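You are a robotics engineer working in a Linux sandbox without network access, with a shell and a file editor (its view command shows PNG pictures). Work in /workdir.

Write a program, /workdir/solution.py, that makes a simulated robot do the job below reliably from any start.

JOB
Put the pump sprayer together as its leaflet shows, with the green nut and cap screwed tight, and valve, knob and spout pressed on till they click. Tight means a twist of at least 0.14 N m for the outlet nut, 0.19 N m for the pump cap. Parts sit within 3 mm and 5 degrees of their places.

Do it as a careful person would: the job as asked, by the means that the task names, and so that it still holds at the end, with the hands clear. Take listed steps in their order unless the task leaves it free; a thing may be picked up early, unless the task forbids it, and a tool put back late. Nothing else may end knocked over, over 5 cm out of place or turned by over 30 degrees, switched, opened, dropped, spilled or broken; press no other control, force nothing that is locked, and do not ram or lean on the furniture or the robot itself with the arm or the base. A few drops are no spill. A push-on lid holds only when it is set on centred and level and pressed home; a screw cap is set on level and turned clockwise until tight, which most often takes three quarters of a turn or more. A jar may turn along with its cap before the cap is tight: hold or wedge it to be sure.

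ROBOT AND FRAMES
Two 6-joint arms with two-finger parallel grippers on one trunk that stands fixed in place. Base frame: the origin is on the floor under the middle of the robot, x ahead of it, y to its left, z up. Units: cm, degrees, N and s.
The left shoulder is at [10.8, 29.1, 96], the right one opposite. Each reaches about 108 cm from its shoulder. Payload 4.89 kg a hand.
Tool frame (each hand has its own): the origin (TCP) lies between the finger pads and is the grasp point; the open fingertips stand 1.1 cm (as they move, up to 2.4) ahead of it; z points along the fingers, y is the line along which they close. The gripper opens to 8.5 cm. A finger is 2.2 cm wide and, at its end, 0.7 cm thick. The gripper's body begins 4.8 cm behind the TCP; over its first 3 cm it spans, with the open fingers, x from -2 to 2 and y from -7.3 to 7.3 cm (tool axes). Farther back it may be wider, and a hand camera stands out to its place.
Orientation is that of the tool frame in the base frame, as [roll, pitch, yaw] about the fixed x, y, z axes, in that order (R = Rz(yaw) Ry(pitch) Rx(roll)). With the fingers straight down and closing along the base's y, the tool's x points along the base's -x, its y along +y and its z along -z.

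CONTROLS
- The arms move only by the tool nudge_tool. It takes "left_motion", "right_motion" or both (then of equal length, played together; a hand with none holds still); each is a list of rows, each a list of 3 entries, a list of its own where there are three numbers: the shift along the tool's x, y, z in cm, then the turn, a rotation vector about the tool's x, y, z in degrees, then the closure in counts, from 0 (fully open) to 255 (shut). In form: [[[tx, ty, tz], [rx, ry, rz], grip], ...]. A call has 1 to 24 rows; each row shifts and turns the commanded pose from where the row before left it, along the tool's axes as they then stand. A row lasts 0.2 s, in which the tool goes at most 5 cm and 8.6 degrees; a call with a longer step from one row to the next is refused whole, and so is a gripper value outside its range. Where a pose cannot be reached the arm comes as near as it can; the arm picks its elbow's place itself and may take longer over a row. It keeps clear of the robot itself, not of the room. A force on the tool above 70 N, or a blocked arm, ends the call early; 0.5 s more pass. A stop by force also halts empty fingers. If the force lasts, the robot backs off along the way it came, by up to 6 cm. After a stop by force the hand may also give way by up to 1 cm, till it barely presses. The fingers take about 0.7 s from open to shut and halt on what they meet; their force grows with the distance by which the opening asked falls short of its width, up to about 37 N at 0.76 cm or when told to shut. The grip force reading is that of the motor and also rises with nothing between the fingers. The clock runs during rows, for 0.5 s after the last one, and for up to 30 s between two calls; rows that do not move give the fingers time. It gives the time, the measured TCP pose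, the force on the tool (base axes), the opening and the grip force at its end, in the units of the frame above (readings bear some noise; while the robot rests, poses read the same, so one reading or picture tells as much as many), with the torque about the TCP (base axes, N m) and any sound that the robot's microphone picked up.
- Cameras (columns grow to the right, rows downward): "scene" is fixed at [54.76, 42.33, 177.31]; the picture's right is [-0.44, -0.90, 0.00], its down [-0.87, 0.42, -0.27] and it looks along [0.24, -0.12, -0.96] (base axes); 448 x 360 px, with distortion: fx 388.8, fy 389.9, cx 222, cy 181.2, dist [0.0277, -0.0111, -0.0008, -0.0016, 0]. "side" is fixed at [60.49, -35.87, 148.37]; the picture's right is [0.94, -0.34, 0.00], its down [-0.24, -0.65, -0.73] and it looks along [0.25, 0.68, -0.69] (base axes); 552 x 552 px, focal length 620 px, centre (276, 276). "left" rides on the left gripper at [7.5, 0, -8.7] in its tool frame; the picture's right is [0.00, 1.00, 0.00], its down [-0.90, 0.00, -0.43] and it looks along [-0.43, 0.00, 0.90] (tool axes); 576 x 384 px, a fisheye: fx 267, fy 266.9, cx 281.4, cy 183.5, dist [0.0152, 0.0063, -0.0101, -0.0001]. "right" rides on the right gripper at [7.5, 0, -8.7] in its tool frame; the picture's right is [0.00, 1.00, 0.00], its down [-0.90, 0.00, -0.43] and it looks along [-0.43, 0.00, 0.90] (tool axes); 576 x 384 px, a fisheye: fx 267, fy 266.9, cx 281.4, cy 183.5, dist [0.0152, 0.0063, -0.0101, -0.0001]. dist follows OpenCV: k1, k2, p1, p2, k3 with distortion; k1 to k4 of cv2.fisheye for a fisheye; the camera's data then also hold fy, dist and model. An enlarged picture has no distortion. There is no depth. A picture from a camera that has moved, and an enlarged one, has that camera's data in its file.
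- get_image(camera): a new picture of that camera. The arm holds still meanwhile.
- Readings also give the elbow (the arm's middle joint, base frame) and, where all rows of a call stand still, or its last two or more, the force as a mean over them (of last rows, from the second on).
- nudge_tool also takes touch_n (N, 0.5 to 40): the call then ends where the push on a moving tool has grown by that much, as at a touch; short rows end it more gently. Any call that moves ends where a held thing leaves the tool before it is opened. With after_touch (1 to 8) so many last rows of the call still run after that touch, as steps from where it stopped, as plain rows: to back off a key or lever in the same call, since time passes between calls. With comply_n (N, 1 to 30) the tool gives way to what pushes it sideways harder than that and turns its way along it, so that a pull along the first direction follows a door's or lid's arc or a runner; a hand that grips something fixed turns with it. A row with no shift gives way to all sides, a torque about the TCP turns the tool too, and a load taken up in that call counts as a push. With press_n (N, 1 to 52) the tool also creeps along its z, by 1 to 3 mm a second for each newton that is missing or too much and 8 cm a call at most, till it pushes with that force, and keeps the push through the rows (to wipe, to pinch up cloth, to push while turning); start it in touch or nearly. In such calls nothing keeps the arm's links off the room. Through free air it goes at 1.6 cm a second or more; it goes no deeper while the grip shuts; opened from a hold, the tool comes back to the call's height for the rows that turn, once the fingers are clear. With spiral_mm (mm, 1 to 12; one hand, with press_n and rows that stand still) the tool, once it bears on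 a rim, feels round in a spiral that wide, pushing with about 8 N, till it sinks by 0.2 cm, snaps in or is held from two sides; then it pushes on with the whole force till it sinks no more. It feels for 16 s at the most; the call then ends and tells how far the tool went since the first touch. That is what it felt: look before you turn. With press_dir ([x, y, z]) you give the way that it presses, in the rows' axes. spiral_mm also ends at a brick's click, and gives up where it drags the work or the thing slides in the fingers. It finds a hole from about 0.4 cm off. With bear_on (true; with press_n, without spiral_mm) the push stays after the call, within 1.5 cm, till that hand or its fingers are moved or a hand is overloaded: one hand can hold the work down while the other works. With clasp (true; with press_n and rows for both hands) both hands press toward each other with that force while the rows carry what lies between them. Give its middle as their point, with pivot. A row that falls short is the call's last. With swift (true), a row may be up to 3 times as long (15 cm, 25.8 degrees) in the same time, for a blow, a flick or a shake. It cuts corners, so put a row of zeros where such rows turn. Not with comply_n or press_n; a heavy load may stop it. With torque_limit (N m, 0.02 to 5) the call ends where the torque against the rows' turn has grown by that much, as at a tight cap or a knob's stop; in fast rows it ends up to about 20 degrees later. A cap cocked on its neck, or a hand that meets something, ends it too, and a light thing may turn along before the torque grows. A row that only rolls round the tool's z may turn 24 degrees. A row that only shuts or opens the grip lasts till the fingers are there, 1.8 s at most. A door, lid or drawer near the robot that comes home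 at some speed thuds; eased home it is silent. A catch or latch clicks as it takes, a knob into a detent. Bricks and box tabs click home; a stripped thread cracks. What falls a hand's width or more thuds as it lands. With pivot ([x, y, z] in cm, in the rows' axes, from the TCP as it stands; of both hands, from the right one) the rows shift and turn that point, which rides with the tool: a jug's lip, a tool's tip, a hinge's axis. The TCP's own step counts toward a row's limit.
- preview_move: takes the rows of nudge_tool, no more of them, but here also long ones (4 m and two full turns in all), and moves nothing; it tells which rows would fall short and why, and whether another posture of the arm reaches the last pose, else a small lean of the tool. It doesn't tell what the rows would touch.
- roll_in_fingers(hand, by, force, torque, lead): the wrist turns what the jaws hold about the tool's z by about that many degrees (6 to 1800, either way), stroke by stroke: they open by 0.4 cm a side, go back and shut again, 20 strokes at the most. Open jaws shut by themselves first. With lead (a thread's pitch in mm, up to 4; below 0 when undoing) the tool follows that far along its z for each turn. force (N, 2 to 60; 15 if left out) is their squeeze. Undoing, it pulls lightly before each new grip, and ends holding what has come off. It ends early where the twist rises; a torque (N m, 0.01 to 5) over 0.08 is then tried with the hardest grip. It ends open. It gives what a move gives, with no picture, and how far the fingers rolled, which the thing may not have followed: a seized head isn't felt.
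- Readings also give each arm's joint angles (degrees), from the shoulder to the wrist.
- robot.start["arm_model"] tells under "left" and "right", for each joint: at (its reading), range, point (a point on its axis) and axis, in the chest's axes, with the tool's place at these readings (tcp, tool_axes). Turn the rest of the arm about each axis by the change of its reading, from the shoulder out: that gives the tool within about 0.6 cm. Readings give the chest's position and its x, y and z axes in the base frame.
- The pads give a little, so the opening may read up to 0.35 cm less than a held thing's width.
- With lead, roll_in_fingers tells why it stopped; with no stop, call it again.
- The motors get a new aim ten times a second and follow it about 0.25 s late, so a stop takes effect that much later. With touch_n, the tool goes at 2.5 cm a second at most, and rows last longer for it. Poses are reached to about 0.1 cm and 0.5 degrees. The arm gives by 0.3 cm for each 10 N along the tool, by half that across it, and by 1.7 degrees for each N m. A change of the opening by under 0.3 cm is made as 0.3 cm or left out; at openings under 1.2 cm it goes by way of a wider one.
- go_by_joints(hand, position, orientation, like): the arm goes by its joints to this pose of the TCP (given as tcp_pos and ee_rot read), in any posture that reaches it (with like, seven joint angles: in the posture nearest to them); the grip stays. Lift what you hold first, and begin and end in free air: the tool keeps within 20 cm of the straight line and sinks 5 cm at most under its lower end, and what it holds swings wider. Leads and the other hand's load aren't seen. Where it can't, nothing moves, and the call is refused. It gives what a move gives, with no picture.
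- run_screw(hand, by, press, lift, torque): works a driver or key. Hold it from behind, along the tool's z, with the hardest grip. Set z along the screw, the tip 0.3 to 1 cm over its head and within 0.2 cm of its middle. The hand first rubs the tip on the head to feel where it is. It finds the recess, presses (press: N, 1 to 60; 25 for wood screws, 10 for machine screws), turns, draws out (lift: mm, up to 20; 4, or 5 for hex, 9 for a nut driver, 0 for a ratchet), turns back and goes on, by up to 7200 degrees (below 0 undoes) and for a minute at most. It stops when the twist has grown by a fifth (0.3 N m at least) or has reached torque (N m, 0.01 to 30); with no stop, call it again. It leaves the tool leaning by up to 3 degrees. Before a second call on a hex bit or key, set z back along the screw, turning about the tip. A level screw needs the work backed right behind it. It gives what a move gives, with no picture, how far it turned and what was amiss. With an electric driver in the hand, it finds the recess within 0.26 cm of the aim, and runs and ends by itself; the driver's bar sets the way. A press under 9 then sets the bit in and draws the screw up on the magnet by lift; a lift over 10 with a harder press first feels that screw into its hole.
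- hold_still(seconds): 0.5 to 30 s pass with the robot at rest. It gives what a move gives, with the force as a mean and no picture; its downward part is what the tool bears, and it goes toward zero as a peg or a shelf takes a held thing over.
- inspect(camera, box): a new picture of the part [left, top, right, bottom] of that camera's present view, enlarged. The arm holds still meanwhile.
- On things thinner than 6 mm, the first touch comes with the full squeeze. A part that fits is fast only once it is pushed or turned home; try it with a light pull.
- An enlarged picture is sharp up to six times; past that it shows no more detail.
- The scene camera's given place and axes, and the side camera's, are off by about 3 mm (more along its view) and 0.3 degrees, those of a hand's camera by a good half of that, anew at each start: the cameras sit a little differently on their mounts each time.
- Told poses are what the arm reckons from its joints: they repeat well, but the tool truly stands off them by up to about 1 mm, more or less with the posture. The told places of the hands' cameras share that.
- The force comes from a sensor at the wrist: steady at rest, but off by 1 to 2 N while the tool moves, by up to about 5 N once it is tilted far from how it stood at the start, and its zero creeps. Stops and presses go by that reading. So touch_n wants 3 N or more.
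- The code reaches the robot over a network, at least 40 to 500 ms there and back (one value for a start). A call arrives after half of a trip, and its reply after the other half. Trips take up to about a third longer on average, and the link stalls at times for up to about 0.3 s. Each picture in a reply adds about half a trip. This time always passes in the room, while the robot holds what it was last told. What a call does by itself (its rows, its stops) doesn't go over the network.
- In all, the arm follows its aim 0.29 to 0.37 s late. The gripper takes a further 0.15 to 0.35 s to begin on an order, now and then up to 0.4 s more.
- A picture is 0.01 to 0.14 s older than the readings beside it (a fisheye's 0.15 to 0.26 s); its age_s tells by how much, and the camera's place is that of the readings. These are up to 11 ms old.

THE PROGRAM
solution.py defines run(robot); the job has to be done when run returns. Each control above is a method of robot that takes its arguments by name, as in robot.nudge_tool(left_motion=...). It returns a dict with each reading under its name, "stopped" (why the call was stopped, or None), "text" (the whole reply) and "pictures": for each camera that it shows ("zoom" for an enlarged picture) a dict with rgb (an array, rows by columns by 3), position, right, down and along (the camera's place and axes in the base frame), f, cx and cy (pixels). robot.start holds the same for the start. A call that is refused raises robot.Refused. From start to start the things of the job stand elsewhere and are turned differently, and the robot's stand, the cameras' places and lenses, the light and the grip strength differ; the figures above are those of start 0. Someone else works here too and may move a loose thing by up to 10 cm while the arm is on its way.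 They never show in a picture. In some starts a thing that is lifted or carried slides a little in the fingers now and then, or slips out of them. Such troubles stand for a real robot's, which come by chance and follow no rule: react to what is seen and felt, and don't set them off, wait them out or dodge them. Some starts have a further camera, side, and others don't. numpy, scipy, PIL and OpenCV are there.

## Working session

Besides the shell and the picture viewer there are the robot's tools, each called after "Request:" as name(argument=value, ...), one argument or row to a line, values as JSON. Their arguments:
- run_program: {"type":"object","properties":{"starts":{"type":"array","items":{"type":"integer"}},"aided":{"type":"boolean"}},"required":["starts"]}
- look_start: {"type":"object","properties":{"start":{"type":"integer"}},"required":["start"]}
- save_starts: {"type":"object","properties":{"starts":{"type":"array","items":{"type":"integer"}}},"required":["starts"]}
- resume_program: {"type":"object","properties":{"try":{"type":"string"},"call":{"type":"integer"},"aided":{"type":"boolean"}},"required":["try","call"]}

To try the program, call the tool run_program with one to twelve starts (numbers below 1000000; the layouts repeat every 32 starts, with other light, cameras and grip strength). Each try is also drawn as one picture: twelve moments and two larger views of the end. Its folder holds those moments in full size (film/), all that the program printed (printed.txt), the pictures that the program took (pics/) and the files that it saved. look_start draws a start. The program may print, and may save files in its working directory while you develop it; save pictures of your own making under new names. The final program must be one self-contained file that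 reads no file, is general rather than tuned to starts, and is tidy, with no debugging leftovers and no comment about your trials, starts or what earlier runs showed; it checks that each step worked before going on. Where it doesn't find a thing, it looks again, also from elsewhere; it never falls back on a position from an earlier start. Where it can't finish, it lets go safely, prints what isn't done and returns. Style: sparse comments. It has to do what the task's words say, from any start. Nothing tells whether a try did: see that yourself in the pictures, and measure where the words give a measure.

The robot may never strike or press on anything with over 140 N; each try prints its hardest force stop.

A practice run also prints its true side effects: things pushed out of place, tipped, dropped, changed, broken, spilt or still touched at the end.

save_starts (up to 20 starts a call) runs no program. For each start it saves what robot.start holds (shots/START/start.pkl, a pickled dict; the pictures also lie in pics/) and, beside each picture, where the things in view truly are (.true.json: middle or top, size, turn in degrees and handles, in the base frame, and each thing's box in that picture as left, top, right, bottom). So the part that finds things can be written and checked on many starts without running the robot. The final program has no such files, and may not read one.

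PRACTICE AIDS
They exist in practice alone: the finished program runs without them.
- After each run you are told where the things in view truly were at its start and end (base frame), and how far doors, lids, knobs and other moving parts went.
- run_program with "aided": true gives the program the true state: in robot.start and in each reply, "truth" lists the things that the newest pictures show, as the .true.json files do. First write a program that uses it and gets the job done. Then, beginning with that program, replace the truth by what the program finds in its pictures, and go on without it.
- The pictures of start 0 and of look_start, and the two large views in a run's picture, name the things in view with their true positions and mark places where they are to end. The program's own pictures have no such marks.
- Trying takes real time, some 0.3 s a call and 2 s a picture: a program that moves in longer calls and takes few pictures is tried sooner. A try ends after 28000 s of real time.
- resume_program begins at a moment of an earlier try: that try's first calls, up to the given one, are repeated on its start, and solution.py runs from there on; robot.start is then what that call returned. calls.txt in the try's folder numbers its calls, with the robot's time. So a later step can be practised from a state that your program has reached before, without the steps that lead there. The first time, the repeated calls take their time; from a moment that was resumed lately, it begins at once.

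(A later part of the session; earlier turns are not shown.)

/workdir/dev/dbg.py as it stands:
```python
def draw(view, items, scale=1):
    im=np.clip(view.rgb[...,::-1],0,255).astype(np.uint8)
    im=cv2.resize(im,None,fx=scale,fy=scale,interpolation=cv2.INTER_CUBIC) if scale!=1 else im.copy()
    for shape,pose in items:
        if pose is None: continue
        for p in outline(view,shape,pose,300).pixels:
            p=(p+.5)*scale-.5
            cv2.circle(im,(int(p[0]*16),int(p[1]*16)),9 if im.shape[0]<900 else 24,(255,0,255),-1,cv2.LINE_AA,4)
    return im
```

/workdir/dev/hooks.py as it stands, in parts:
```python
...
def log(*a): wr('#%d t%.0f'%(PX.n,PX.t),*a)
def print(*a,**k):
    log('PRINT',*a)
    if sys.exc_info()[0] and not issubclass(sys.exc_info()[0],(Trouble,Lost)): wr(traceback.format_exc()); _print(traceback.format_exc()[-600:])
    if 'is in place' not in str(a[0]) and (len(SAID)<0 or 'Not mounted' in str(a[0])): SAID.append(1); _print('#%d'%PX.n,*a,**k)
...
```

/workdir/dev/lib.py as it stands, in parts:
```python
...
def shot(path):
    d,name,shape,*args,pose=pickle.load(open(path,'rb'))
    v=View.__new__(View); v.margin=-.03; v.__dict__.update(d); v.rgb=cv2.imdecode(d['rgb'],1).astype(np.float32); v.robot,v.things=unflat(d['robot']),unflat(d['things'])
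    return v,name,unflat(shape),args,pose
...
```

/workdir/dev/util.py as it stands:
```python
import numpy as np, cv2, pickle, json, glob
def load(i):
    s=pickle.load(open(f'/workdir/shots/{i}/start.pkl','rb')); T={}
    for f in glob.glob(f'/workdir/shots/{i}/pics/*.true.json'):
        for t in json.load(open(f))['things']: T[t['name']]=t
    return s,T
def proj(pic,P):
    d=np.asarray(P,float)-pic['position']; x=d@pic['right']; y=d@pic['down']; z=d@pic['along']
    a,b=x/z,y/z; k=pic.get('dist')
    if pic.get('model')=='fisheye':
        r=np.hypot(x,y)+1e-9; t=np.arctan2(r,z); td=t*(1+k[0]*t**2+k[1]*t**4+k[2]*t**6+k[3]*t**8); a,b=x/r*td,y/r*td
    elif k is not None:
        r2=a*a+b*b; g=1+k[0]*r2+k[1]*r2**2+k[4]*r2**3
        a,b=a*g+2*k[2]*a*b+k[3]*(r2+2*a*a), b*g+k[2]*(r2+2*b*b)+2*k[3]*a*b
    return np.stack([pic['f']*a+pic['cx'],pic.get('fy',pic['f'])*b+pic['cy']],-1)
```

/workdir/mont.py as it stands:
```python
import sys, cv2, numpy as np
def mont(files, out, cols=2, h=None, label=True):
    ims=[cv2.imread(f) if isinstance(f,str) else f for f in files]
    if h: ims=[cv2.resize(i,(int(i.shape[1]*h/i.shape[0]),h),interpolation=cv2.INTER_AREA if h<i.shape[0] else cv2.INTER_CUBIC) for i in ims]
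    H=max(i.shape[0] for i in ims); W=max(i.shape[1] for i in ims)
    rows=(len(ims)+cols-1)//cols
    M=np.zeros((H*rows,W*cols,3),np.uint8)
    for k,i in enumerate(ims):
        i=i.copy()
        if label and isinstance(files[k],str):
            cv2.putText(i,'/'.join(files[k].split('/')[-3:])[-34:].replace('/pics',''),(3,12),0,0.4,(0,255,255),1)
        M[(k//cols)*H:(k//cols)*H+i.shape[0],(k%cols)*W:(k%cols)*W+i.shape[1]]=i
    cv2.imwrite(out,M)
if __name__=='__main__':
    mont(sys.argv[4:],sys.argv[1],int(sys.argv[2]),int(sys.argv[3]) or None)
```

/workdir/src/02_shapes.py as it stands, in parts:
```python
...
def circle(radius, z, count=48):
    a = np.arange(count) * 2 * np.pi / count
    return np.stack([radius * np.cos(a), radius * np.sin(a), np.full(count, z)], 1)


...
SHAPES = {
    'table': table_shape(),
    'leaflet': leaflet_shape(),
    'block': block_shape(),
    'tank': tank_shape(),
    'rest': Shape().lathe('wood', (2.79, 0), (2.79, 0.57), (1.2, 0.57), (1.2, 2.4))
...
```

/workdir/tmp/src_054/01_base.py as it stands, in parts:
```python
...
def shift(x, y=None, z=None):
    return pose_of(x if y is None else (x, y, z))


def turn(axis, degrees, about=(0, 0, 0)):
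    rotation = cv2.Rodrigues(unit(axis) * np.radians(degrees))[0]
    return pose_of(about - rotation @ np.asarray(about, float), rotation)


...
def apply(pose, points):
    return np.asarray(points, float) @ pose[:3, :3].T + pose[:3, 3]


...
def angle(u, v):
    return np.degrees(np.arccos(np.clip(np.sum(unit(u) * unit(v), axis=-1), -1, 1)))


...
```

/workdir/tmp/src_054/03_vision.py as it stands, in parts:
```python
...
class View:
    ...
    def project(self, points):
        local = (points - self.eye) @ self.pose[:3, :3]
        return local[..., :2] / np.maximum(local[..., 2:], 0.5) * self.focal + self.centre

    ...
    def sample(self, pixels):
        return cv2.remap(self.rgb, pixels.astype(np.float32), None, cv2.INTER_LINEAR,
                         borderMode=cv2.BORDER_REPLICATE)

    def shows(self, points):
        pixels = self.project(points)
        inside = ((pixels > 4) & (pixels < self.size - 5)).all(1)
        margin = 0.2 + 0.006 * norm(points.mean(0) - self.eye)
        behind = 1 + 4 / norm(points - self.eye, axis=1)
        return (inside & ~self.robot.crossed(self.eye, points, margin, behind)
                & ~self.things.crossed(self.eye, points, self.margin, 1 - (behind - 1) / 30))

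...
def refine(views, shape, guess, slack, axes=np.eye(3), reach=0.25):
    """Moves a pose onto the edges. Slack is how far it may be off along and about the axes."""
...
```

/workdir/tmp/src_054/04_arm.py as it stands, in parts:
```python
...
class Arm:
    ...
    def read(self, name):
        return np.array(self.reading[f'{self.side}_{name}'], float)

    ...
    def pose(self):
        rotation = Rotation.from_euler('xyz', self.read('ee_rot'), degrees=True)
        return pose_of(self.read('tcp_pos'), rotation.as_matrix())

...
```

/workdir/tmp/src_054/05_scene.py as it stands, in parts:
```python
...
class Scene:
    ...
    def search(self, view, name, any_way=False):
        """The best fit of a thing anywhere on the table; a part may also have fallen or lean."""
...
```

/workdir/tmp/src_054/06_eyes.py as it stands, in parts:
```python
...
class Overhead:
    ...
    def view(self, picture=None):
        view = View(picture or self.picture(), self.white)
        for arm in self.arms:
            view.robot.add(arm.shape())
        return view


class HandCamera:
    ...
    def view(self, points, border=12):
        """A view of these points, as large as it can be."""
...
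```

```bash
cd /workdir/runs/056_start148 && python3 ../../mont.py /workdir/tmp/m.png 4 320 v0346_6[345]_cap.jpg v0355_6[678]_cap.jpg v0364_69_cap.jpg v0372_70_cap.jpg; cd /workdir; cat src/03_vision.py | sed -n 1,200p
```

```text
# ---------------------------------------------------------------- vision

# hue, its tolerance, and the saturation from which a colour counts
COLOURS = {'green': (121, 28, 0.16), 'yellow': (53, 9, 0.35), 'orange': (21, 9, 0.3),
           'red': (2, 10, 0.25), 'blue': (214, 25, 0.2), 'wood': (36, 10, 0.25),
           'brass': (42, 14, 0.35)}

Outline = namedtuple('Outline', 'points pixels normals cues share')
Fit = namedtuple('Fit', 'pose score')
NO_FIT = Fit(None, 0.0)


def cue_map(cue, rgb):
    """An image that is higher inside what has this cue than around it."""
    if cue in COLOURS:
        hue, tolerance, least = COLOURS[cue]
        hues, saturation, value = cv2.split(cv2.cvtColor(np.maximum(rgb, 0), cv2.COLOR_RGB2HSV))
        saturation = saturation * value / (value + 8)
        strength = ramp(saturation, 0.6 * least, least + 0.25)
        if cue == 'brass':  # has the hue of wood, but is more saturated
            strength += ramp(saturation, 0.62, 0.85)
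        likeness = ramp(np.abs(wrap(hues - hue)), 1.3 * tolerance, 0.7 * tolerance)
        return (likeness * strength)[..., None]
    if cue == 'edge':
        return np.log(np.maximum(rgb, 0) + 6) * 1.5
    light = np.log(np.maximum(rgb.mean(-1, keepdims=True), 0) + 6)
    return light * 2 if cue == 'light' else -light


def stitch(tiles):
    """One picture of enlarged ones that overlap, with their exposures evened out."""
    focal = tiles[0]['f']
    warps = [np.array([[1, 0, -t['cx']], [0, 1, -t['cy']]]) * focal / t['f'] for t in tiles]
    low = np.min([warp[:, 2] for warp in warps], 0)
    high = np.max([warp @ [*t['rgb'].shape[1::-1], 1] for warp, t in zip(warps, tiles)], 0)
    width, height = (high - low).astype(int)
    whole, filled = np.zeros((height, width, 3), np.float32), np.zeros((height, width), bool)
    for warp, tile in zip(warps, tiles):
        warp[:, 2] -= low
        padded = np.dstack([tile['rgb'], np.ones(tile['rgb'].shape[:2])]).astype(np.float32)
        placed = cv2.warpAffine(padded, warp, (width, height))
        rgb, covered = placed[..., :3], placed[..., 3] > 0.99
        shared = covered & filled
        if shared.any():
            rgb = rgb * whole[shared].mean() / rgb[shared].mean()
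        whole[covered & ~filled] = rgb[covered & ~filled]
        filled |= covered
    return dict(tiles[0], rgb=whole, cx=-low[0], cy=-low[1])


class View:
    """A picture without distortion, with what hides things in it."""

    def __init__(self, picture, white=1.0, mount=np.zeros(6)):
        self.rgb = (picture['rgb'] / white).astype(np.float32)
        self.focal, self.centre = picture['f'], np.array([picture['cx'], picture['cy']])
        self.size = np.array(self.rgb.shape[1::-1])
        self.told = frame(picture['position'], picture['along'], np.array(picture['right']))
        self.pose = self.told @ twist(mount)
        self.robot, self.things, self.margin = Shape(), Shape(), -0.03
        self.cache = {}

    @property
    def eye(self):
        return self.pose[:3, 3]

    def project(self, points):
        local = (points - self.eye) @ self.pose[:3, :3]
        return local[..., :2] / np.maximum(local[..., 2:], 0.5) * self.focal + self.centre

    def ray(self, pixels):
        flat = (np.asarray(pixels) - self.centre) / self.focal
        return np.concatenate([flat, np.ones_like(flat[..., :1])], -1) @ self.pose[:3, :3].T

    def on_plane(self, pixels, z):
        ray = self.ray(pixels)
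        return self.eye + ray * (z - self.eye[2]) / np.minimum(ray[..., 2:], -0.02)

    def scale(self, point):
        """Pixels for each cm at that point."""
        return self.focal / max((point - self.eye) @ self.pose[:3, 2], 0.5)

    def sample(self, pixels):
        return cv2.remap(self.rgb, pixels.astype(np.float32), None, cv2.INTER_LINEAR,
                         borderMode=cv2.BORDER_REPLICATE)

    def shows(self, points):
        pixels = self.project(points)
        inside = ((pixels > 4) & (pixels < self.size - 5)).all(1)
        margin = 0.2 + 0.006 * norm(points.mean(0) - self.eye)
        behind = 1 + 4 / norm(points - self.eye, axis=1)
        return (inside & ~self.robot.crossed(self.eye, points, margin, behind)
                & ~self.things.crossed(self.eye, points, self.margin, 1 - (behind - 1) / 30))

    def slopes(self, cue, step):
        """Gradients of a cue at a coarser resolution, with their strength levelled off."""
        if (cue, step) not in self.cache:
            small = cv2.GaussianBlur(self.rgb, (0, 0), 0.4 * step)[::step, ::step]
            image = cue_map(cue, np.ascontiguousarray(small))
            slope = np.stack([np.gradient(image, axis=1), np.gradient(image, axis=0)], -1)
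            strength = norm(slope, axis=-1)
            slope = np.take_along_axis(slope, strength.argmax(-1)[..., None, None], 2)[:, :, 0]
            self.cache[cue, step] = -slope / (strength.max(-1, keepdims=True) + 0.07)
        return self.cache[cue, step]


def outline(view, shape, pose, count=200):
    """Visible points on a shape's outline and rims, with their outward normals in the picture."""
    if shape.members:
        return joint_outline(view, shape.members, pose, count)
    rims = [(cue, points) for cue, points, up in shape.rims
            if angle(pose[:3, :3] @ up, view.eye - apply(pose, points[0])) < 80]
    loops = []
    for cue, points in shape.hulls + rims:
        pixels = view.project(apply(pose, points)).astype(np.float32)
        order = cv2.convexHull(pixels, returnPoints=False)[:, 0]
        loops.append((cue, points[order], pixels[order]))
    starts, ends = (np.vstack([np.roll(loop[1], k, 0) for loop in loops]) for k in (0, -1))
    tails, heads = (np.vstack([np.roll(loop[2], k, 0) for loop in loops]) for k in (0, -1))
    owner = np.concatenate([np.full(len(loop[1]), i) for i, loop in enumerate(loops)])
    is_telling = np.array([cue == 'brass' for cue, _ in shape.hulls]
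                          + [cue == 'dark' or np.ptp(points[:, 0]) < 1.4 for cue, points in rims])
    lengths = norm(heads - tails, axis=1) * np.where(is_telling[owner], 2.5, 1) + 1e-9
    passed = np.cumsum(lengths)
    marks = np.arange(0.1, passed[-1], max(passed[-1] / (4 * count), 1.0))
    edge = np.searchsorted(passed, marks)
    part = 1 - (passed[edge] - marks) / lengths[edge]
    points = starts[edge] + part[:, None] * (ends - starts)[edge]
    normals = unit((heads - tails)[edge][:, ::-1] * [1, -1])
    placed = apply(pose, points)
    pixels = view.project(placed)

    keep = np.ones(len(points), bool)
    is_rim = owner[edge] >= len(shape.hulls)
    probes = pixels + 0.6 * normals
    for _, _, loop in loops[:len(shape.hulls)]:
        in_box = ((probes > loop.min(0)) & (probes < loop.max(0))).all(1)
        within = np.flatnonzero(keep & ~is_rim & in_box)
        sides = (np.roll(loop, -1, 0) - loop)[:, ::-1] * [1, -1]
        keep[within] = (probes[within] @ sides.T - (loop * sides).sum(1)).max(1) > 0
    if is_rim.any():
        keep[is_rim] = ~shape.crossed(apply(inv(pose), view.eye), points[is_rim], -0.13)
    chosen = np.flatnonzero(keep)
    chosen = chosen[np.linspace(0, len(chosen) - 1, min(count, len(chosen))).astype(int)]
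    seen = view.shows(placed[chosen])
    chosen = chosen[seen]
    cues = np.array([loop[0] for loop in loops])[owner[edge[chosen]]]
    return Outline(points[chosen], pixels[chosen], normals[chosen], cues, seen.mean())


def joint_outline(view, members, pose, count):
    """The outlines of a thing and of the parts on it, less what they hide of one another."""
    eye, lines = apply(inv(pose), view.eye), []
    for i, (shape, at) in enumerate(members):
        line = outline(view, shape, pose @ at, count // 3 if i else count)
        points, keep = apply(at, line.points), np.ones(len(line.points), bool)
        for other, place in members[:i] + members[i + 1:]:
            keep &= ~other.crossed(apply(inv(place), eye), apply(inv(place), points), -0.03, 0.995)
        lines.append(Outline(points[keep], line.pixels[keep], line.normals[keep], line.cues[keep],
                             line.share))
    return Outline(*map(np.concatenate, list(zip(*lines))[:4]), lines[0].share)


def find_edges(view, line, reach):
    """For each outline point, how far out along its normal the edge lies, and how clear it is."""
    pitch = max(0.5, reach / 12)
    steps = np.arange(-1 - round(reach / pitch) - 5, round(reach / pitch) + 7) * pitch
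    along = line.normals[:, ::-1] * [1, -1]
    strips = line.pixels[:, None] + steps[:, None] * line.normals[:, None]
    profile = sum(view.sample(strips + k * along[:, None]) for k in (-1.2, 0, 1.2)) / 3
    score = np.zeros(profile.shape[:2])
    for cue in set(line.cues):
        rows = line.cues == cue
        slope = -gaussian_filter1d(cue_map(cue, profile[rows]), 1.5, axis=1, order=1)
        score[rows] = np.abs(slope).max(-1) if cue == 'edge' else np.maximum(slope[..., 0], 0)
    score /= score + 0.04
    peak = (score >= np.roll(score, 1, 1)) & (score >= np.roll(score, -1, 1))
    rank = score * peak * np.exp(-0.35 * (steps / reach) ** 2) * (np.abs(steps) <= reach + pitch)
    rows, best = np.arange(len(score)), rank.argmax(1)
    clarity = score[rows, best] * (rank[rows, best] > 0)

    contrast = norm(gaussian_filter1d(profile, 1.5, axis=1, order=1), axis=-1)
    around = np.clip(best[:, None] + np.arange(-3, 4), 1, len(steps) - 2)
    best = around[rows, contrast[rows[:, None], around].argmax(1)]
    a, b, c = (contrast[rows, best + k] for k in (-1, 0, 1))
    fraction = np.clip(0.5 * (a - c) / np.minimum(a - 2 * b + c, -1e-6), -0.5, 0.5)
    return steps[best] + pitch * fraction, clarity


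def refine(views, shape, guess, slack, axes=np.eye(3), reach=0.25):
    """Moves a pose onto the edges. Slack is how far it may be off along and about the axes."""
    pivot = pose_of(apply(guess, shape.middle), axes)
    move, pose = np.zeros(6), guess
    prior = np.diag(1 / np.square(np.asarray(slack, float)))
    for narrowing in (1, 0.7, 0.45, 0.3, 0.15, 0.1, 0.1):
        slopes, offsets, weights, widths, shares = [], [], [], [], []
        for view in views:
            line = outline(view, shape, pose)
```

View /workdir/tmp/m.png

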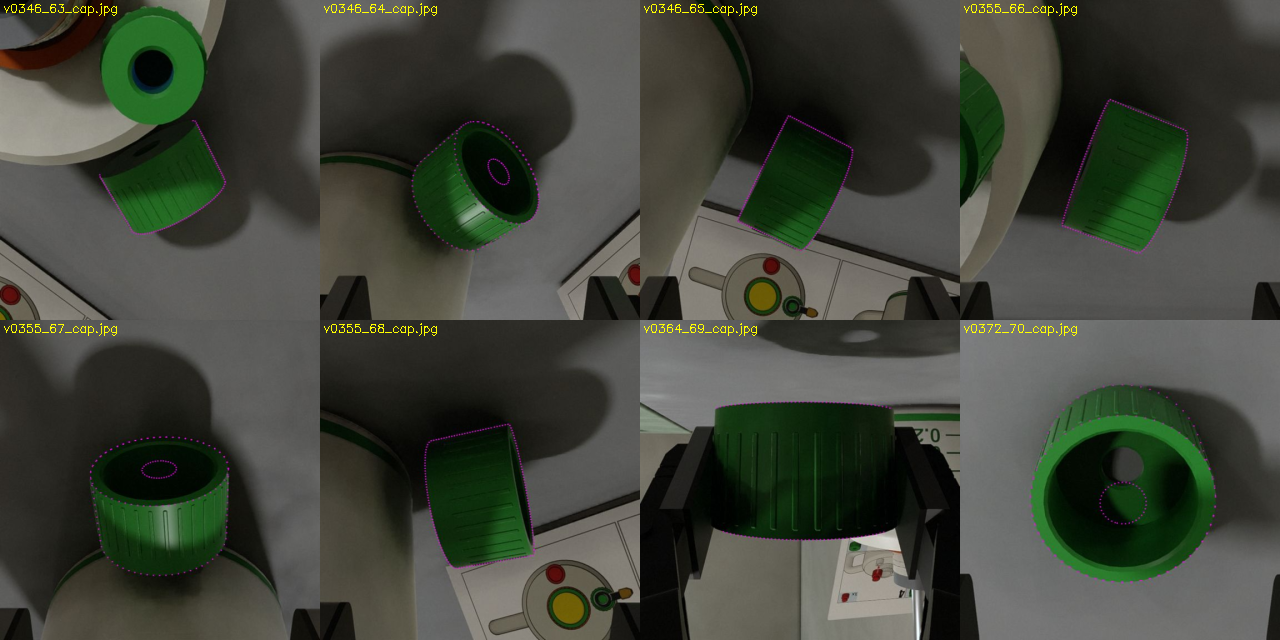

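```bash
cd /workdir && sed -n 200,315p src/03_vision.py; cat > tmp/q4.py <<'EOF'
exec(open('/workdir/dev/lib.py').read())
S=SHAPES['cap']; FL=turn(X,180,S.middle)
for grp in (['v0346_63','v0346_64','v0346_65'],['v0355_66','v0355_67','v0355_68'],['v0372_70'],['v0379_71']):
    shots=[shot(f'runs/056_start148/{g}_cap.pkl') for g in grp]; vs=[s[0] for s in shots]; pose=shots[0][4]
    print(grp[0],[round(refine(vs,S,p,(.3,.3,.05,.5,.5,3)).score,2) for p in (pose,pose@FL)],[[round(refine([v],S,p,(.3,.3,.05,.5,.5,3)).score,2) for p in (pose,pose@FL)] for v in vs])
EOF
python3 tmp/q4.py
```

```text
            line = outline(view, shape, pose)
            shares.append(line.share)
            if len(line.points) < 8:
                continue
            width = max(1.5, reach * narrowing * view.scale(pivot[:3, 3]))
            offset, clarity = find_edges(view, line, width)
            placed = apply(pose, line.points)
            depth = (placed - view.eye) @ view.pose[:3, 2]
            inward = -((line.pixels - view.centre) * line.normals).sum(1)
            push = np.c_[line.normals * view.focal, inward] / depth[:, None] @ view.pose[:3, :3].T
            swing = np.radians(np.cross(placed - pivot[:3, 3], push))
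            slopes.append(np.c_[push @ axes, swing @ axes])
            offsets.append(offset)
            weights.append(clarity)
            widths.append(np.full(len(offset), width))
        if not slopes:
            return NO_FIT
        slopes = np.vstack(slopes)
        offsets, weights, widths = map(np.concatenate, (offsets, weights, widths))
        step = np.zeros(6)
        for _ in range(4):
            miss = offsets - slopes @ step
            weight = 0.3 * (weights / (1 + (3 * miss / widths) ** 2)) ** 2
            step = np.linalg.solve(slopes.T * weight @ slopes + prior,
                                   slopes.T @ (weight * offsets) - prior @ move)
        move = move + step
        pose = pivot @ twist(move) @ inv(pivot) @ guess
    found = np.abs(offsets - slopes @ step) < max(1.2, 0.035 * view.scale(pivot[:3, 3]))
    return Fit(pose, np.mean(found * ramp(weights, 0.1, 0.4)) * min(1, 0.5 + max(shares)))


def sweep(view, shape, guess, spread, density):
    """Slides a pose's outline over the picture; gives the scores, and the pixels for each step."""
    scale = view.scale(apply(guess, shape.middle))
    step = max(1, round(scale / density))
    line = outline(view, shape, guess, 110)
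    if line.share < 0.2:
        return np.zeros((1, 1)), step
    span = int(min(spread * scale / step, 150)) + 1
    score = np.zeros((2 * span + 1, 2 * span + 1), np.float32)
    for cue in set(line.cues):
        padded = np.pad(view.slopes(cue, step), ((span, span + 1), (span, span + 1), (0, 0)))
        rows = line.cues == cue
        cells = np.round(line.pixels[rows] / step).astype(int)
        for (u, v), (a, b) in zip(cells, line.normals[rows]):
            window = padded[v:v + len(score), u:u + len(score)]
            agreement = window[..., 0] * a + window[..., 1] * b
            score += np.abs(agreement) if cue == 'edge' else np.maximum(agreement, -0.3)
    return score / len(line.points) * min(1, 0.5 + line.share), step


def match(views, shape, guess, spread, keep_height=True, detail=30):
    """The best score that a pose gets within that spread, and the pose moved there."""
    middle, density = apply(guess, shape.middle), detail / np.clip(shape.extent, 2.7, 20)
    sweeps = [(view, *sweep(view, shape, guess, spread, density)) for view in views]
    if len(views) == 1:
        view, score, step = sweeps[0]
        cell = np.array(np.unravel_index(score.argmax(), score.shape)[::-1]) - len(score) // 2
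        pixel = view.project(middle) + cell * step
        if keep_height:
            moved = view.on_plane(pixel, middle[2])
        else:
            moved = view.eye + view.ray(pixel) * view.focal / view.scale(middle)
        return score.max(), shift(moved - middle) @ guess
    span = int(spread * density) + 1
    steps = np.arange(-span, span + 1) / density
    rises = [0] if keep_height else steps[steps > min(TABLE_Z - shape.lowest(guess), 0) - 0.3]
    moves, total = np.stack(np.meshgrid(steps, steps, rises), -1).reshape(-1, 3), 0
    for view, score, step in sweeps:
        cells = (view.project(middle + moves) - view.project(middle)) / step + len(score) // 2
        total += np.maximum(map_coordinates(score, cells.T[::-1], order=1), 0.2) / len(views)
    return total.max(), shift(moves[total.argmax()]) @ guess


def all_round(view, shape, pose):
    """A factor that is low where only one side of an outline shows, as any edge would fit that."""
    normals = outline(view, shape, pose, 60).normals
    return 1 - 0.4 * ramp(norm(normals.sum(0)) / max(len(normals), 1), 0.45, 0.8)


def best_of(fits):
    return max(fits, key=lambda fit: fit.score, default=NO_FIT)


def shortlist(views, shape, guesses, spread, keep_height, detail, kept):
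    ranked = sorted((match(views, shape, guess, spread, keep_height, detail) for guess in guesses),
                    key=lambda item: -item[0])
    return [pose for score, pose in ranked[:kept] if score > 0.7 * ranked[0][0]]


def locate(views, shape, guesses, spread, slack, axes=np.eye(3), keep_height=True):
    """The best fit of a shape within that spread of any of the guesses."""
    for detail, kept in ((30, 8), (75, 3)):
        guesses = shortlist(views, shape, guesses, spread, keep_height, detail, kept)
        spread = min(spread, 0.12 * shape.extent)
    reach = max(0.25, 0.03 * shape.extent)
    fits = [refine(views, shape, guess, slack, axes, reach) for guess in guesses]
    return best_of(Fit(pose, (support + match(views, shape, pose, 0, keep_height, 75)[0]) / 2
                       * max(all_round(view, shape, pose) for view in views))
                   for pose, support in fits if support)


def locate_freely(views, shape, guesses, spread):
    """As locate, for a part that may stand at any slant."""
    def above_table(pose):
        sight = apply(pose, shape.middle) - views[0].eye
        return shift(sight / sight[2] * max(TABLE_Z - shape.lowest(pose), 0)) @ pose

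    slack, keep_height = (1, 1, 0.6, 10, 10, 10), len(views) == 1
    poses = [above_table(guess) for guess in guesses]
    poses = shortlist(views, shape, poses, spread, keep_height, 16, 20 + len(poses) // 20)
    for reach in (0.5, 0.3):
        fits = [refine(views, shape, pose, slack, reach=reach) for pose in poses]
        poses = [above_table(fit.pose) for fit in fits if fit.score]
        poses = shortlist(views, shape, poses, 0.3, keep_height, 30, 8 + len(poses) // 5)
    return locate(views, shape, poses, 0.3, slack, keep_height=keep_height)
v0346_63 [np.float64(0.66), np.float64(0.57)] [[np.float64(0.69), np.float64(0.74)], [np.float64(0.77), np.float64(0.61)], [np.float64(0.56), np.float64(0.56)]]
v0355_66 [np.float64(0.7), np.float64(0.6)] [[np.float64(0.6), np.float64(0.6)], [np.float64(0.78), np.float64(0.58)], [np.float64(0.82), np.float64(0.82)]]
v0372_70 [np.float64(0.91), np.float64(0.88)] [[np.float64(0.91), np.float64(0.88)]]
v0379_71 [np.float64(0.81), np.float64(0.48)] [[np.float64(0.81), np.float64(0.48)]]
```

```bash
cd /workdir && grep -n "def circle" -A6 src/01_base.py && cat > tmp/q4.py <<'EOF'
exec(open('/workdir/dev/lib.py').read())
import re
S=SHAPES['cap']; FL=turn(X,180,S.middle)
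def contrast(view, pose, radius):
    """How much the colours differ across a circle about the z axis of a pose, if that faces the camera."""
    inner, outer = (apply(pose, circle(radius + side, 0)) for side in (-0.18, 0.18))
    seen = view.shows(inner) & view.shows(outer)
    if seen.mean() < 0.3 or angle(pose[:3, 2], view.eye - pose[:3, 3]) > 72:
        return 0.0
    inner, outer = np.log(view.sample(view.project(np.array([inner[seen], outer[seen]]))) + 10)
    return np.median(np.abs(inner - outer).max(-1))
def ev(vs,p): return [round(sum(contrast(v,p@at,r) for v in vs),2) for at,r in ((shift(0,0,3.1),0.65),(turn(X,180),2.17))]
rows=[]
for lg in sorted(glob.glob('runs/04*/log.txt')+glob.glob('runs/05*/log.txt')):
    d=os.path.dirname(lg); held=False
    for l in open(lg):
        if ' took cap' in l: held=True
        if re.search('TROUBLE|lowered',l): held=False
        m=re.search(r'(fit|EXAMINE \d+s) (v\d+)_(\d+)_cap ([\d.]+)',l)
        if m and not held:
            fs=[f'{d}/{m.group(2)}_{(int(m.group(3))+k)%100:02d}_cap.pkl' for k in range(3 if m.group(1)!='fit' else 1)]
            if not all(map(os.path.exists,fs)): continue
            sh=[shot(f) for f in fs]; vs=[s[0] for s in sh]; p=sh[0][4]
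            if p is None or float(m.group(4))<0.46: continue
            a,b=ev(vs,p),ev(vs,p@FL); tilt=round(angle(p[:3,2],Z))
            if len(vs)>1 or sum(b)>0.3*sum(a): print(fs[0][5:-8],len(vs),m.group(4),'tilt',tilt,[float(x) for x in a],[float(x) for x in b],'FLIP' if sum(b)>sum(a) else '')
            else: rows.append((sum(a),sum(b)))
r=np.array(rows); print(len(r),r.min(0),r.max(0))
EOF
python3 tmp/q4.py
```

```text
v0346_63 [np.float64(0.66), np.float64(0.57)] [[np.float64(0.69), np.float64(0.74)], [np.float64(0.77), np.float64(0.61)], [np.float64(0.56), np.float64(0.56)]]
v0355_66 [np.float64(0.7), np.float64(0.6)] [[np.float64(0.6), np.float64(0.6)], [np.float64(0.78), np.float64(0.58)], [np.float64(0.82), np.float64(0.82)]]
v0372_70 [np.float64(0.91), np.float64(0.88)] [[np.float64(0.91), np.float64(0.88)]]
v0379_71 [np.float64(0.81), np.float64(0.48)] [[np.float64(0.81), np.float64(0.48)]]
```

```bash
cd /workdir && grep -n "circle" src/0[12]*.py | head -3; cat > tmp/q4.py <<'EOF'
exec(open('/workdir/dev/lib.py').read())
import re
S=SHAPES['cap']; FL=turn(X,180,S.middle)
def contrast(view, pose, radius):
    inner, outer = (apply(pose, circle(radius + side, 0)) for side in (-0.18, 0.18))
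    seen = view.shows(inner) & view.shows(outer)
    if seen.mean() < 0.3 or angle(pose[:3, 2], view.eye - pose[:3, 3]) > 72:
        return 0.0
    inner, outer = np.log(view.sample(view.project(np.array([inner[seen], outer[seen]]))) + 10)
    return np.median(np.abs(inner - outer).max(-1))
def ev(vs,p): return [round(sum(contrast(v,p@at,r) for v in vs),2) for at,r in ((shift(0,0,3.1),0.65),(turn(X,180),2.17))]
rows=[]
for lg in sorted(glob.glob('runs/04*/log.txt')+glob.glob('runs/05*/log.txt')):
    d=os.path.dirname(lg); held=False
    for l in open(lg):
        if ' took cap' in l: held=True
        if re.search('TROUBLE|lowered',l): held=False
        m=re.search(r'(fit|EXAMINE \d+s) (v\d+)_(\d+)_cap ([\d.]+)',l)
        if m and not held:
            fs=[f'{d}/{m.group(2)}_{(int(m.group(3))+k)%100:02d}_cap.pkl' for k in range(3 if m.group(1)!='fit' else 1)]
            if not all(map(os.path.exists,fs)): continue
            sh=[shot(f) for f in fs]; vs=[s[0] for s in sh]; p=sh[0][4]
            if p is None or float(m.group(4))<0.46: continue
            a,b=ev(vs,p),ev(vs,p@FL); tilt=round(angle(p[:3,2],Z))
            if len(vs)>1 or sum(b)>0.3*sum(a): print(fs[0][5:-8],len(vs),m.group(4),'tilt',tilt,['%.2f'%x for x in a],['%.2f'%x for x in b],'FLIP' if sum(b)>sum(a) else '')
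            else: rows.append((sum(a),sum(b)))
r=np.array(rows); print(len(r),r.min(0),r.max(0))
EOF
python3 tmp/q4.py | tr -d "'"
```

```text
src/02_shapes.py:5:def circle(radius, z, count=48):
src/02_shapes.py:23:                self.hulls.append((cue, apply(at, np.vstack([circle(r0, z0), circle(r1, z1)]))))
src/02_shapes.py:40:        self.rims.append((cue, apply(at, circle(radius, z)), at[:3, 2]))
040_start44/v0380_76 3 0.83 tilt 0 [7.20, 0.00] [0.00, 0.08] 
040_start44/v0389_79 3 0.85 tilt 0 [5.30, 0.00] [0.00, 0.09] 
043_start70/v0288_64 3 0.83 tilt 0 [7.11, 0.00] [0.00, 0.11] 
043_start73/v0372_80 3 0.70 tilt 90 [1.42, 0.00] [0.00, 0.12] 
043_start73/v0381_83 3 0.64 tilt 90 [0.00, 1.77] [0.22, 0.00] 
043_start79/v0363_82 3 0.81 tilt 0 [6.04, 0.00] [0.00, 0.09] 
043_start79/v0387_86 3 0.75 tilt 0 [0.51, 0.00] [0.00, 4.07] FLIP
043_start79/v0396_89 3 0.72 tilt 180 [0.00, 4.71] [0.43, 0.00] 
046_start65/v0360_40 3 0.86 tilt 0 [3.75, 0.00] [0.00, 0.16] 
050_start108/v0346_78 3 0.85 tilt 0 [6.47, 0.00] [0.00, 0.13] 
050_start108/v0355_84 3 0.87 tilt 0 [4.21, 0.00] [0.00, 0.16] 
050_start122/v0359_71 3 0.88 tilt 0 [6.43, 0.00] [0.00, 0.12] 
056_start129/v0348_66 3 0.70 tilt 180 [0.00, 2.51] [0.25, 0.00] 
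056_start129/v0357_69 3 0.70 tilt 180 [0.00, 2.43] [0.29, 0.00] 
056_start148/v0346_63 3 0.70 tilt 90 [0.14, 0.00] [0.00, 0.84] FLIP
056_start148/v0355_66 3 0.71 tilt 90 [0.12, 0.00] [0.00, 0.78] FLIP
056_start148/v0372_70 1 0.83 tilt 0 [0.21, 0.00] [0.00, 1.22] FLIP
056_start148/v0395_73 1 0.73 tilt 1 [0.08, 0.00] [0.00, 0.81] FLIP
056_start148/v0411_75 1 0.72 tilt 0 [0.13, 0.00] [0.00, 0.80] FLIP
056_start148/v0431_77 1 0.74 tilt 0 [0.09, 0.00] [0.00, 0.77] FLIP
056_start148/v0447_79 1 0.70 tilt 1 [0.10, 0.00] [0.00, 0.80] FLIP
056_start148/v0447_80 1 0.70 tilt 1 [0.10, 0.00] [0.00, 0.80] FLIP
056_start148/v0463_82 1 0.72 tilt 0 [0.10, 0.00] [0.00, 0.78] FLIP
056_start148/v0481_84 1 0.74 tilt 0 [0.09, 0.00] [0.00, 0.77] FLIP
056_start148/v0490_86 1 0.73 tilt 0 [0.09, 0.00] [0.00, 0.75] FLIP
056_start148/v0508_88 1 0.79 tilt 0 [0.10, 0.00] [0.00, 0.89] FLIP
056_start148/v0516_89 1 0.80 tilt 0 [0.11, 0.00] [0.00, 0.90] FLIP
056_start148/v0539_92 1 0.75 tilt 0 [0.12, 0.00] [0.00, 0.85] FLIP
056_start148/v0555_94 1 0.70 tilt 0 [0.10, 0.00] [0.00, 0.80] FLIP
056_start148/v0555_95 1 0.69 tilt 0 [0.11, 0.00] [0.00, 0.81] FLIP
056_start148/v0571_97 1 0.74 tilt 0 [0.11, 0.00] [0.00, 0.79] FLIP
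056_start148/v0589_99 1 0.74 tilt 0 [0.09, 0.00] [0.00, 0.81] FLIP
056_start148/v0605_01 1 0.72 tilt 0 [0.12, 0.00] [0.00, 0.78] FLIP
056_start148/v0621_03 1 0.70 tilt 0 [0.07, 0.00] [0.00, 0.80] FLIP
056_start148/v0639_05 1 0.71 tilt 1 [0.11, 0.00] [0.00, 0.77] FLIP
056_start148/v0655_07 1 0.78 tilt 0 [0.14, 0.00] [0.00, 0.95] FLIP
056_start148/v0663_08 1 0.81 tilt 0 [0.11, 0.00] [0.00, 0.98] FLIP
056_start148/v0684_11 1 0.72 tilt 0 [0.14, 0.00] [0.00, 0.82] FLIP
056_start148/v0698_13 1 0.73 tilt 1 [0.10, 0.00] [0.00, 0.78] FLIP
056_start148/v0716_15 1 0.74 tilt 0 [0.11, 0.00] [0.00, 0.79] FLIP
056_start148/v0734_17 1 0.74 tilt 0 [0.12, 0.00] [0.00, 0.78] FLIP
056_start148/v0752_19 1 0.72 tilt 0 [0.12, 0.00] [0.00, 0.77] FLIP
056_start148/v0770_21 1 0.74 tilt 0 [0.10, 0.00] [0.00, 0.86] FLIP
056_start148/v0786_23 1 0.74 tilt 0 [0.12, 0.00] [0.00, 0.81] FLIP
056_start148/v0804_25 1 0.83 tilt 0 [0.29, 0.00] [0.00, 1.00] FLIP
056_start148/v0812_26 1 0.81 tilt 0 [0.26, 0.00] [0.00, 0.90] FLIP
056_start148/v0833_29 1 0.71 tilt 0 [0.10, 0.00] [0.00, 0.78] FLIP
056_start148/v0849_31 1 0.73 tilt 1 [0.08, 0.00] [0.00, 0.78] FLIP
056_start148/v0865_33 1 0.72 tilt 0 [0.10, 0.00] [0.00, 0.83] FLIP
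056_start148/v0881_35 1 0.74 tilt 0 [0.10, 0.00] [0.00, 0.81] FLIP
056_start148/v0899_37 1 0.72 tilt 0 [0.09, 0.00] [0.00, 0.77] FLIP
056_start148/v0915_39 1 0.71 tilt 0 [0.10, 0.00] [0.00, 0.82] FLIP
056_start148/v0924_41 1 0.73 tilt 0 [0.10, 0.00] [0.00, 0.77] FLIP
056_start148/v0940_43 1 0.79 tilt 0 [0.13, 0.00] [0.00, 0.92] FLIP
056_start148/v0948_44 1 0.82 tilt 0 [0.12, 0.00] [0.00, 0.93] FLIP
056_start148/v0969_47 1 0.74 tilt 0 [0.12, 0.00] [0.00, 0.81] FLIP
056_start148/v0983_49 1 0.72 tilt 0 [0.11, 0.00] [0.00, 0.83] FLIP
056_start148/v1001_51 1 0.72 tilt 0 [0.11, 0.00] [0.00, 0.89] FLIP
056_start148/v1017_53 1 0.74 tilt 0 [0.14, 0.00] [0.00, 0.84] FLIP
056_start148/v1035_55 1 0.73 tilt 1 [0.09, 0.00] [0.00, 0.80] FLIP
056_start148/v1051_57 1 0.72 tilt 0 [0.12, 0.00] [0.00, 0.85] FLIP
056_start148/v1067_59 1 0.73 tilt 0 [0.10, 0.00] [0.00, 0.84] FLIP
056_start148/v1083_61 1 0.82 tilt 0 [0.33, 0.00] [0.00, 1.00] FLIP
056_start148/v1091_62 1 0.80 tilt 0 [0.23, 0.00] [0.00, 0.89] FLIP
056_start148/v1112_65 1 0.72 tilt 0 [0.10, 0.00] [0.00, 0.81] FLIP
056_start148/v1130_67 1 0.74 tilt 0 [0.12, 0.00] [0.00, 0.82] FLIP
056_start148/v1146_69 1 0.70 tilt 0 [0.11, 0.00] [0.00, 0.78] FLIP
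056_start148/v1146_70 1 0.70 tilt 0 [0.11, 0.00] [0.00, 0.78] FLIP
056_start148/v1166_72 1 0.70 tilt 0 [0.10, 0.00] [0.00, 0.85] FLIP
056_start148/v1166_73 1 0.69 tilt 0 [0.10, 0.00] [0.00, 0.85] FLIP
056_start148/v1182_75 1 0.73 tilt 0 [0.12, 0.00] [0.00, 0.78] FLIP
056_start148/v1198_77 1 0.74 tilt 0 [0.10, 0.00] [0.00, 0.83] FLIP
056_start148/v1218_79 1 0.73 tilt 0 [0.11, 0.00] [0.00, 0.76] FLIP
056_start148/v1236_81 1 0.79 tilt 0 [0.12, 0.00] [0.00, 0.90] FLIP
056_start148/v1244_82 1 0.82 tilt 0 [0.11, 0.00] [0.00, 0.95] FLIP
056_start148/v1267_85 1 0.73 tilt 0 [0.11, 0.00] [0.00, 0.78] FLIP
056_start148/v1281_87 1 0.71 tilt 0 [0.10, 0.00] [0.00, 0.83] FLIP
056_start148/v1299_89 1 0.71 tilt 0 [0.13, 0.00] [0.00, 0.81] FLIP
056_start148/v1315_91 1 0.74 tilt 0 [0.13, 0.00] [0.00, 0.75] FLIP
056_start148/v1333_93 1 0.73 tilt 0 [0.09, 0.00] [0.00, 0.92] FLIP
056_start148/v1349_95 1 0.72 tilt 0 [0.12, 0.00] [0.00, 0.83] FLIP
056_start148/v1367_97 1 0.73 tilt 0 [0.16, 0.00] [0.00, 0.80] FLIP
056_start148/v1387_99 1 0.83 tilt 0 [0.39, 0.00] [0.00, 0.98] FLIP
056_start148/v1395_00 1 0.81 tilt 0 [0.26, 0.00] [0.00, 0.90] FLIP
056_start148/v1420_03 1 0.72 tilt 0 [0.12, 0.00] [0.00, 0.82] FLIP
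056_start148/v1434_05 1 0.70 tilt 0 [0.09, 0.00] [0.00, 0.80] FLIP
056_start148/v1450_07 1 0.68 tilt 0 [0.11, 0.00] [0.00, 0.82] FLIP
056_start148/v1450_08 1 0.68 tilt 0 [0.11, 0.00] [0.00, 0.82] FLIP
056_start148/v1472_10 1 0.71 tilt 0 [0.11, 0.00] [0.00, 0.80] FLIP
056_start148/v1490_12 1 0.71 tilt 0 [0.14, 0.00] [0.00, 0.80] FLIP
056_start148/v1508_14 1 0.71 tilt 0 [0.12, 0.00] [0.00, 0.76] FLIP
056_start148/v1526_16 1 0.71 tilt 0 [0.10, 0.00] [0.00, 0.84] FLIP
056_start148/v1544_18 1 0.79 tilt 0 [0.14, 0.00] [0.00, 0.95] FLIP
41 [0. 0.] [2.76 0.08]
```

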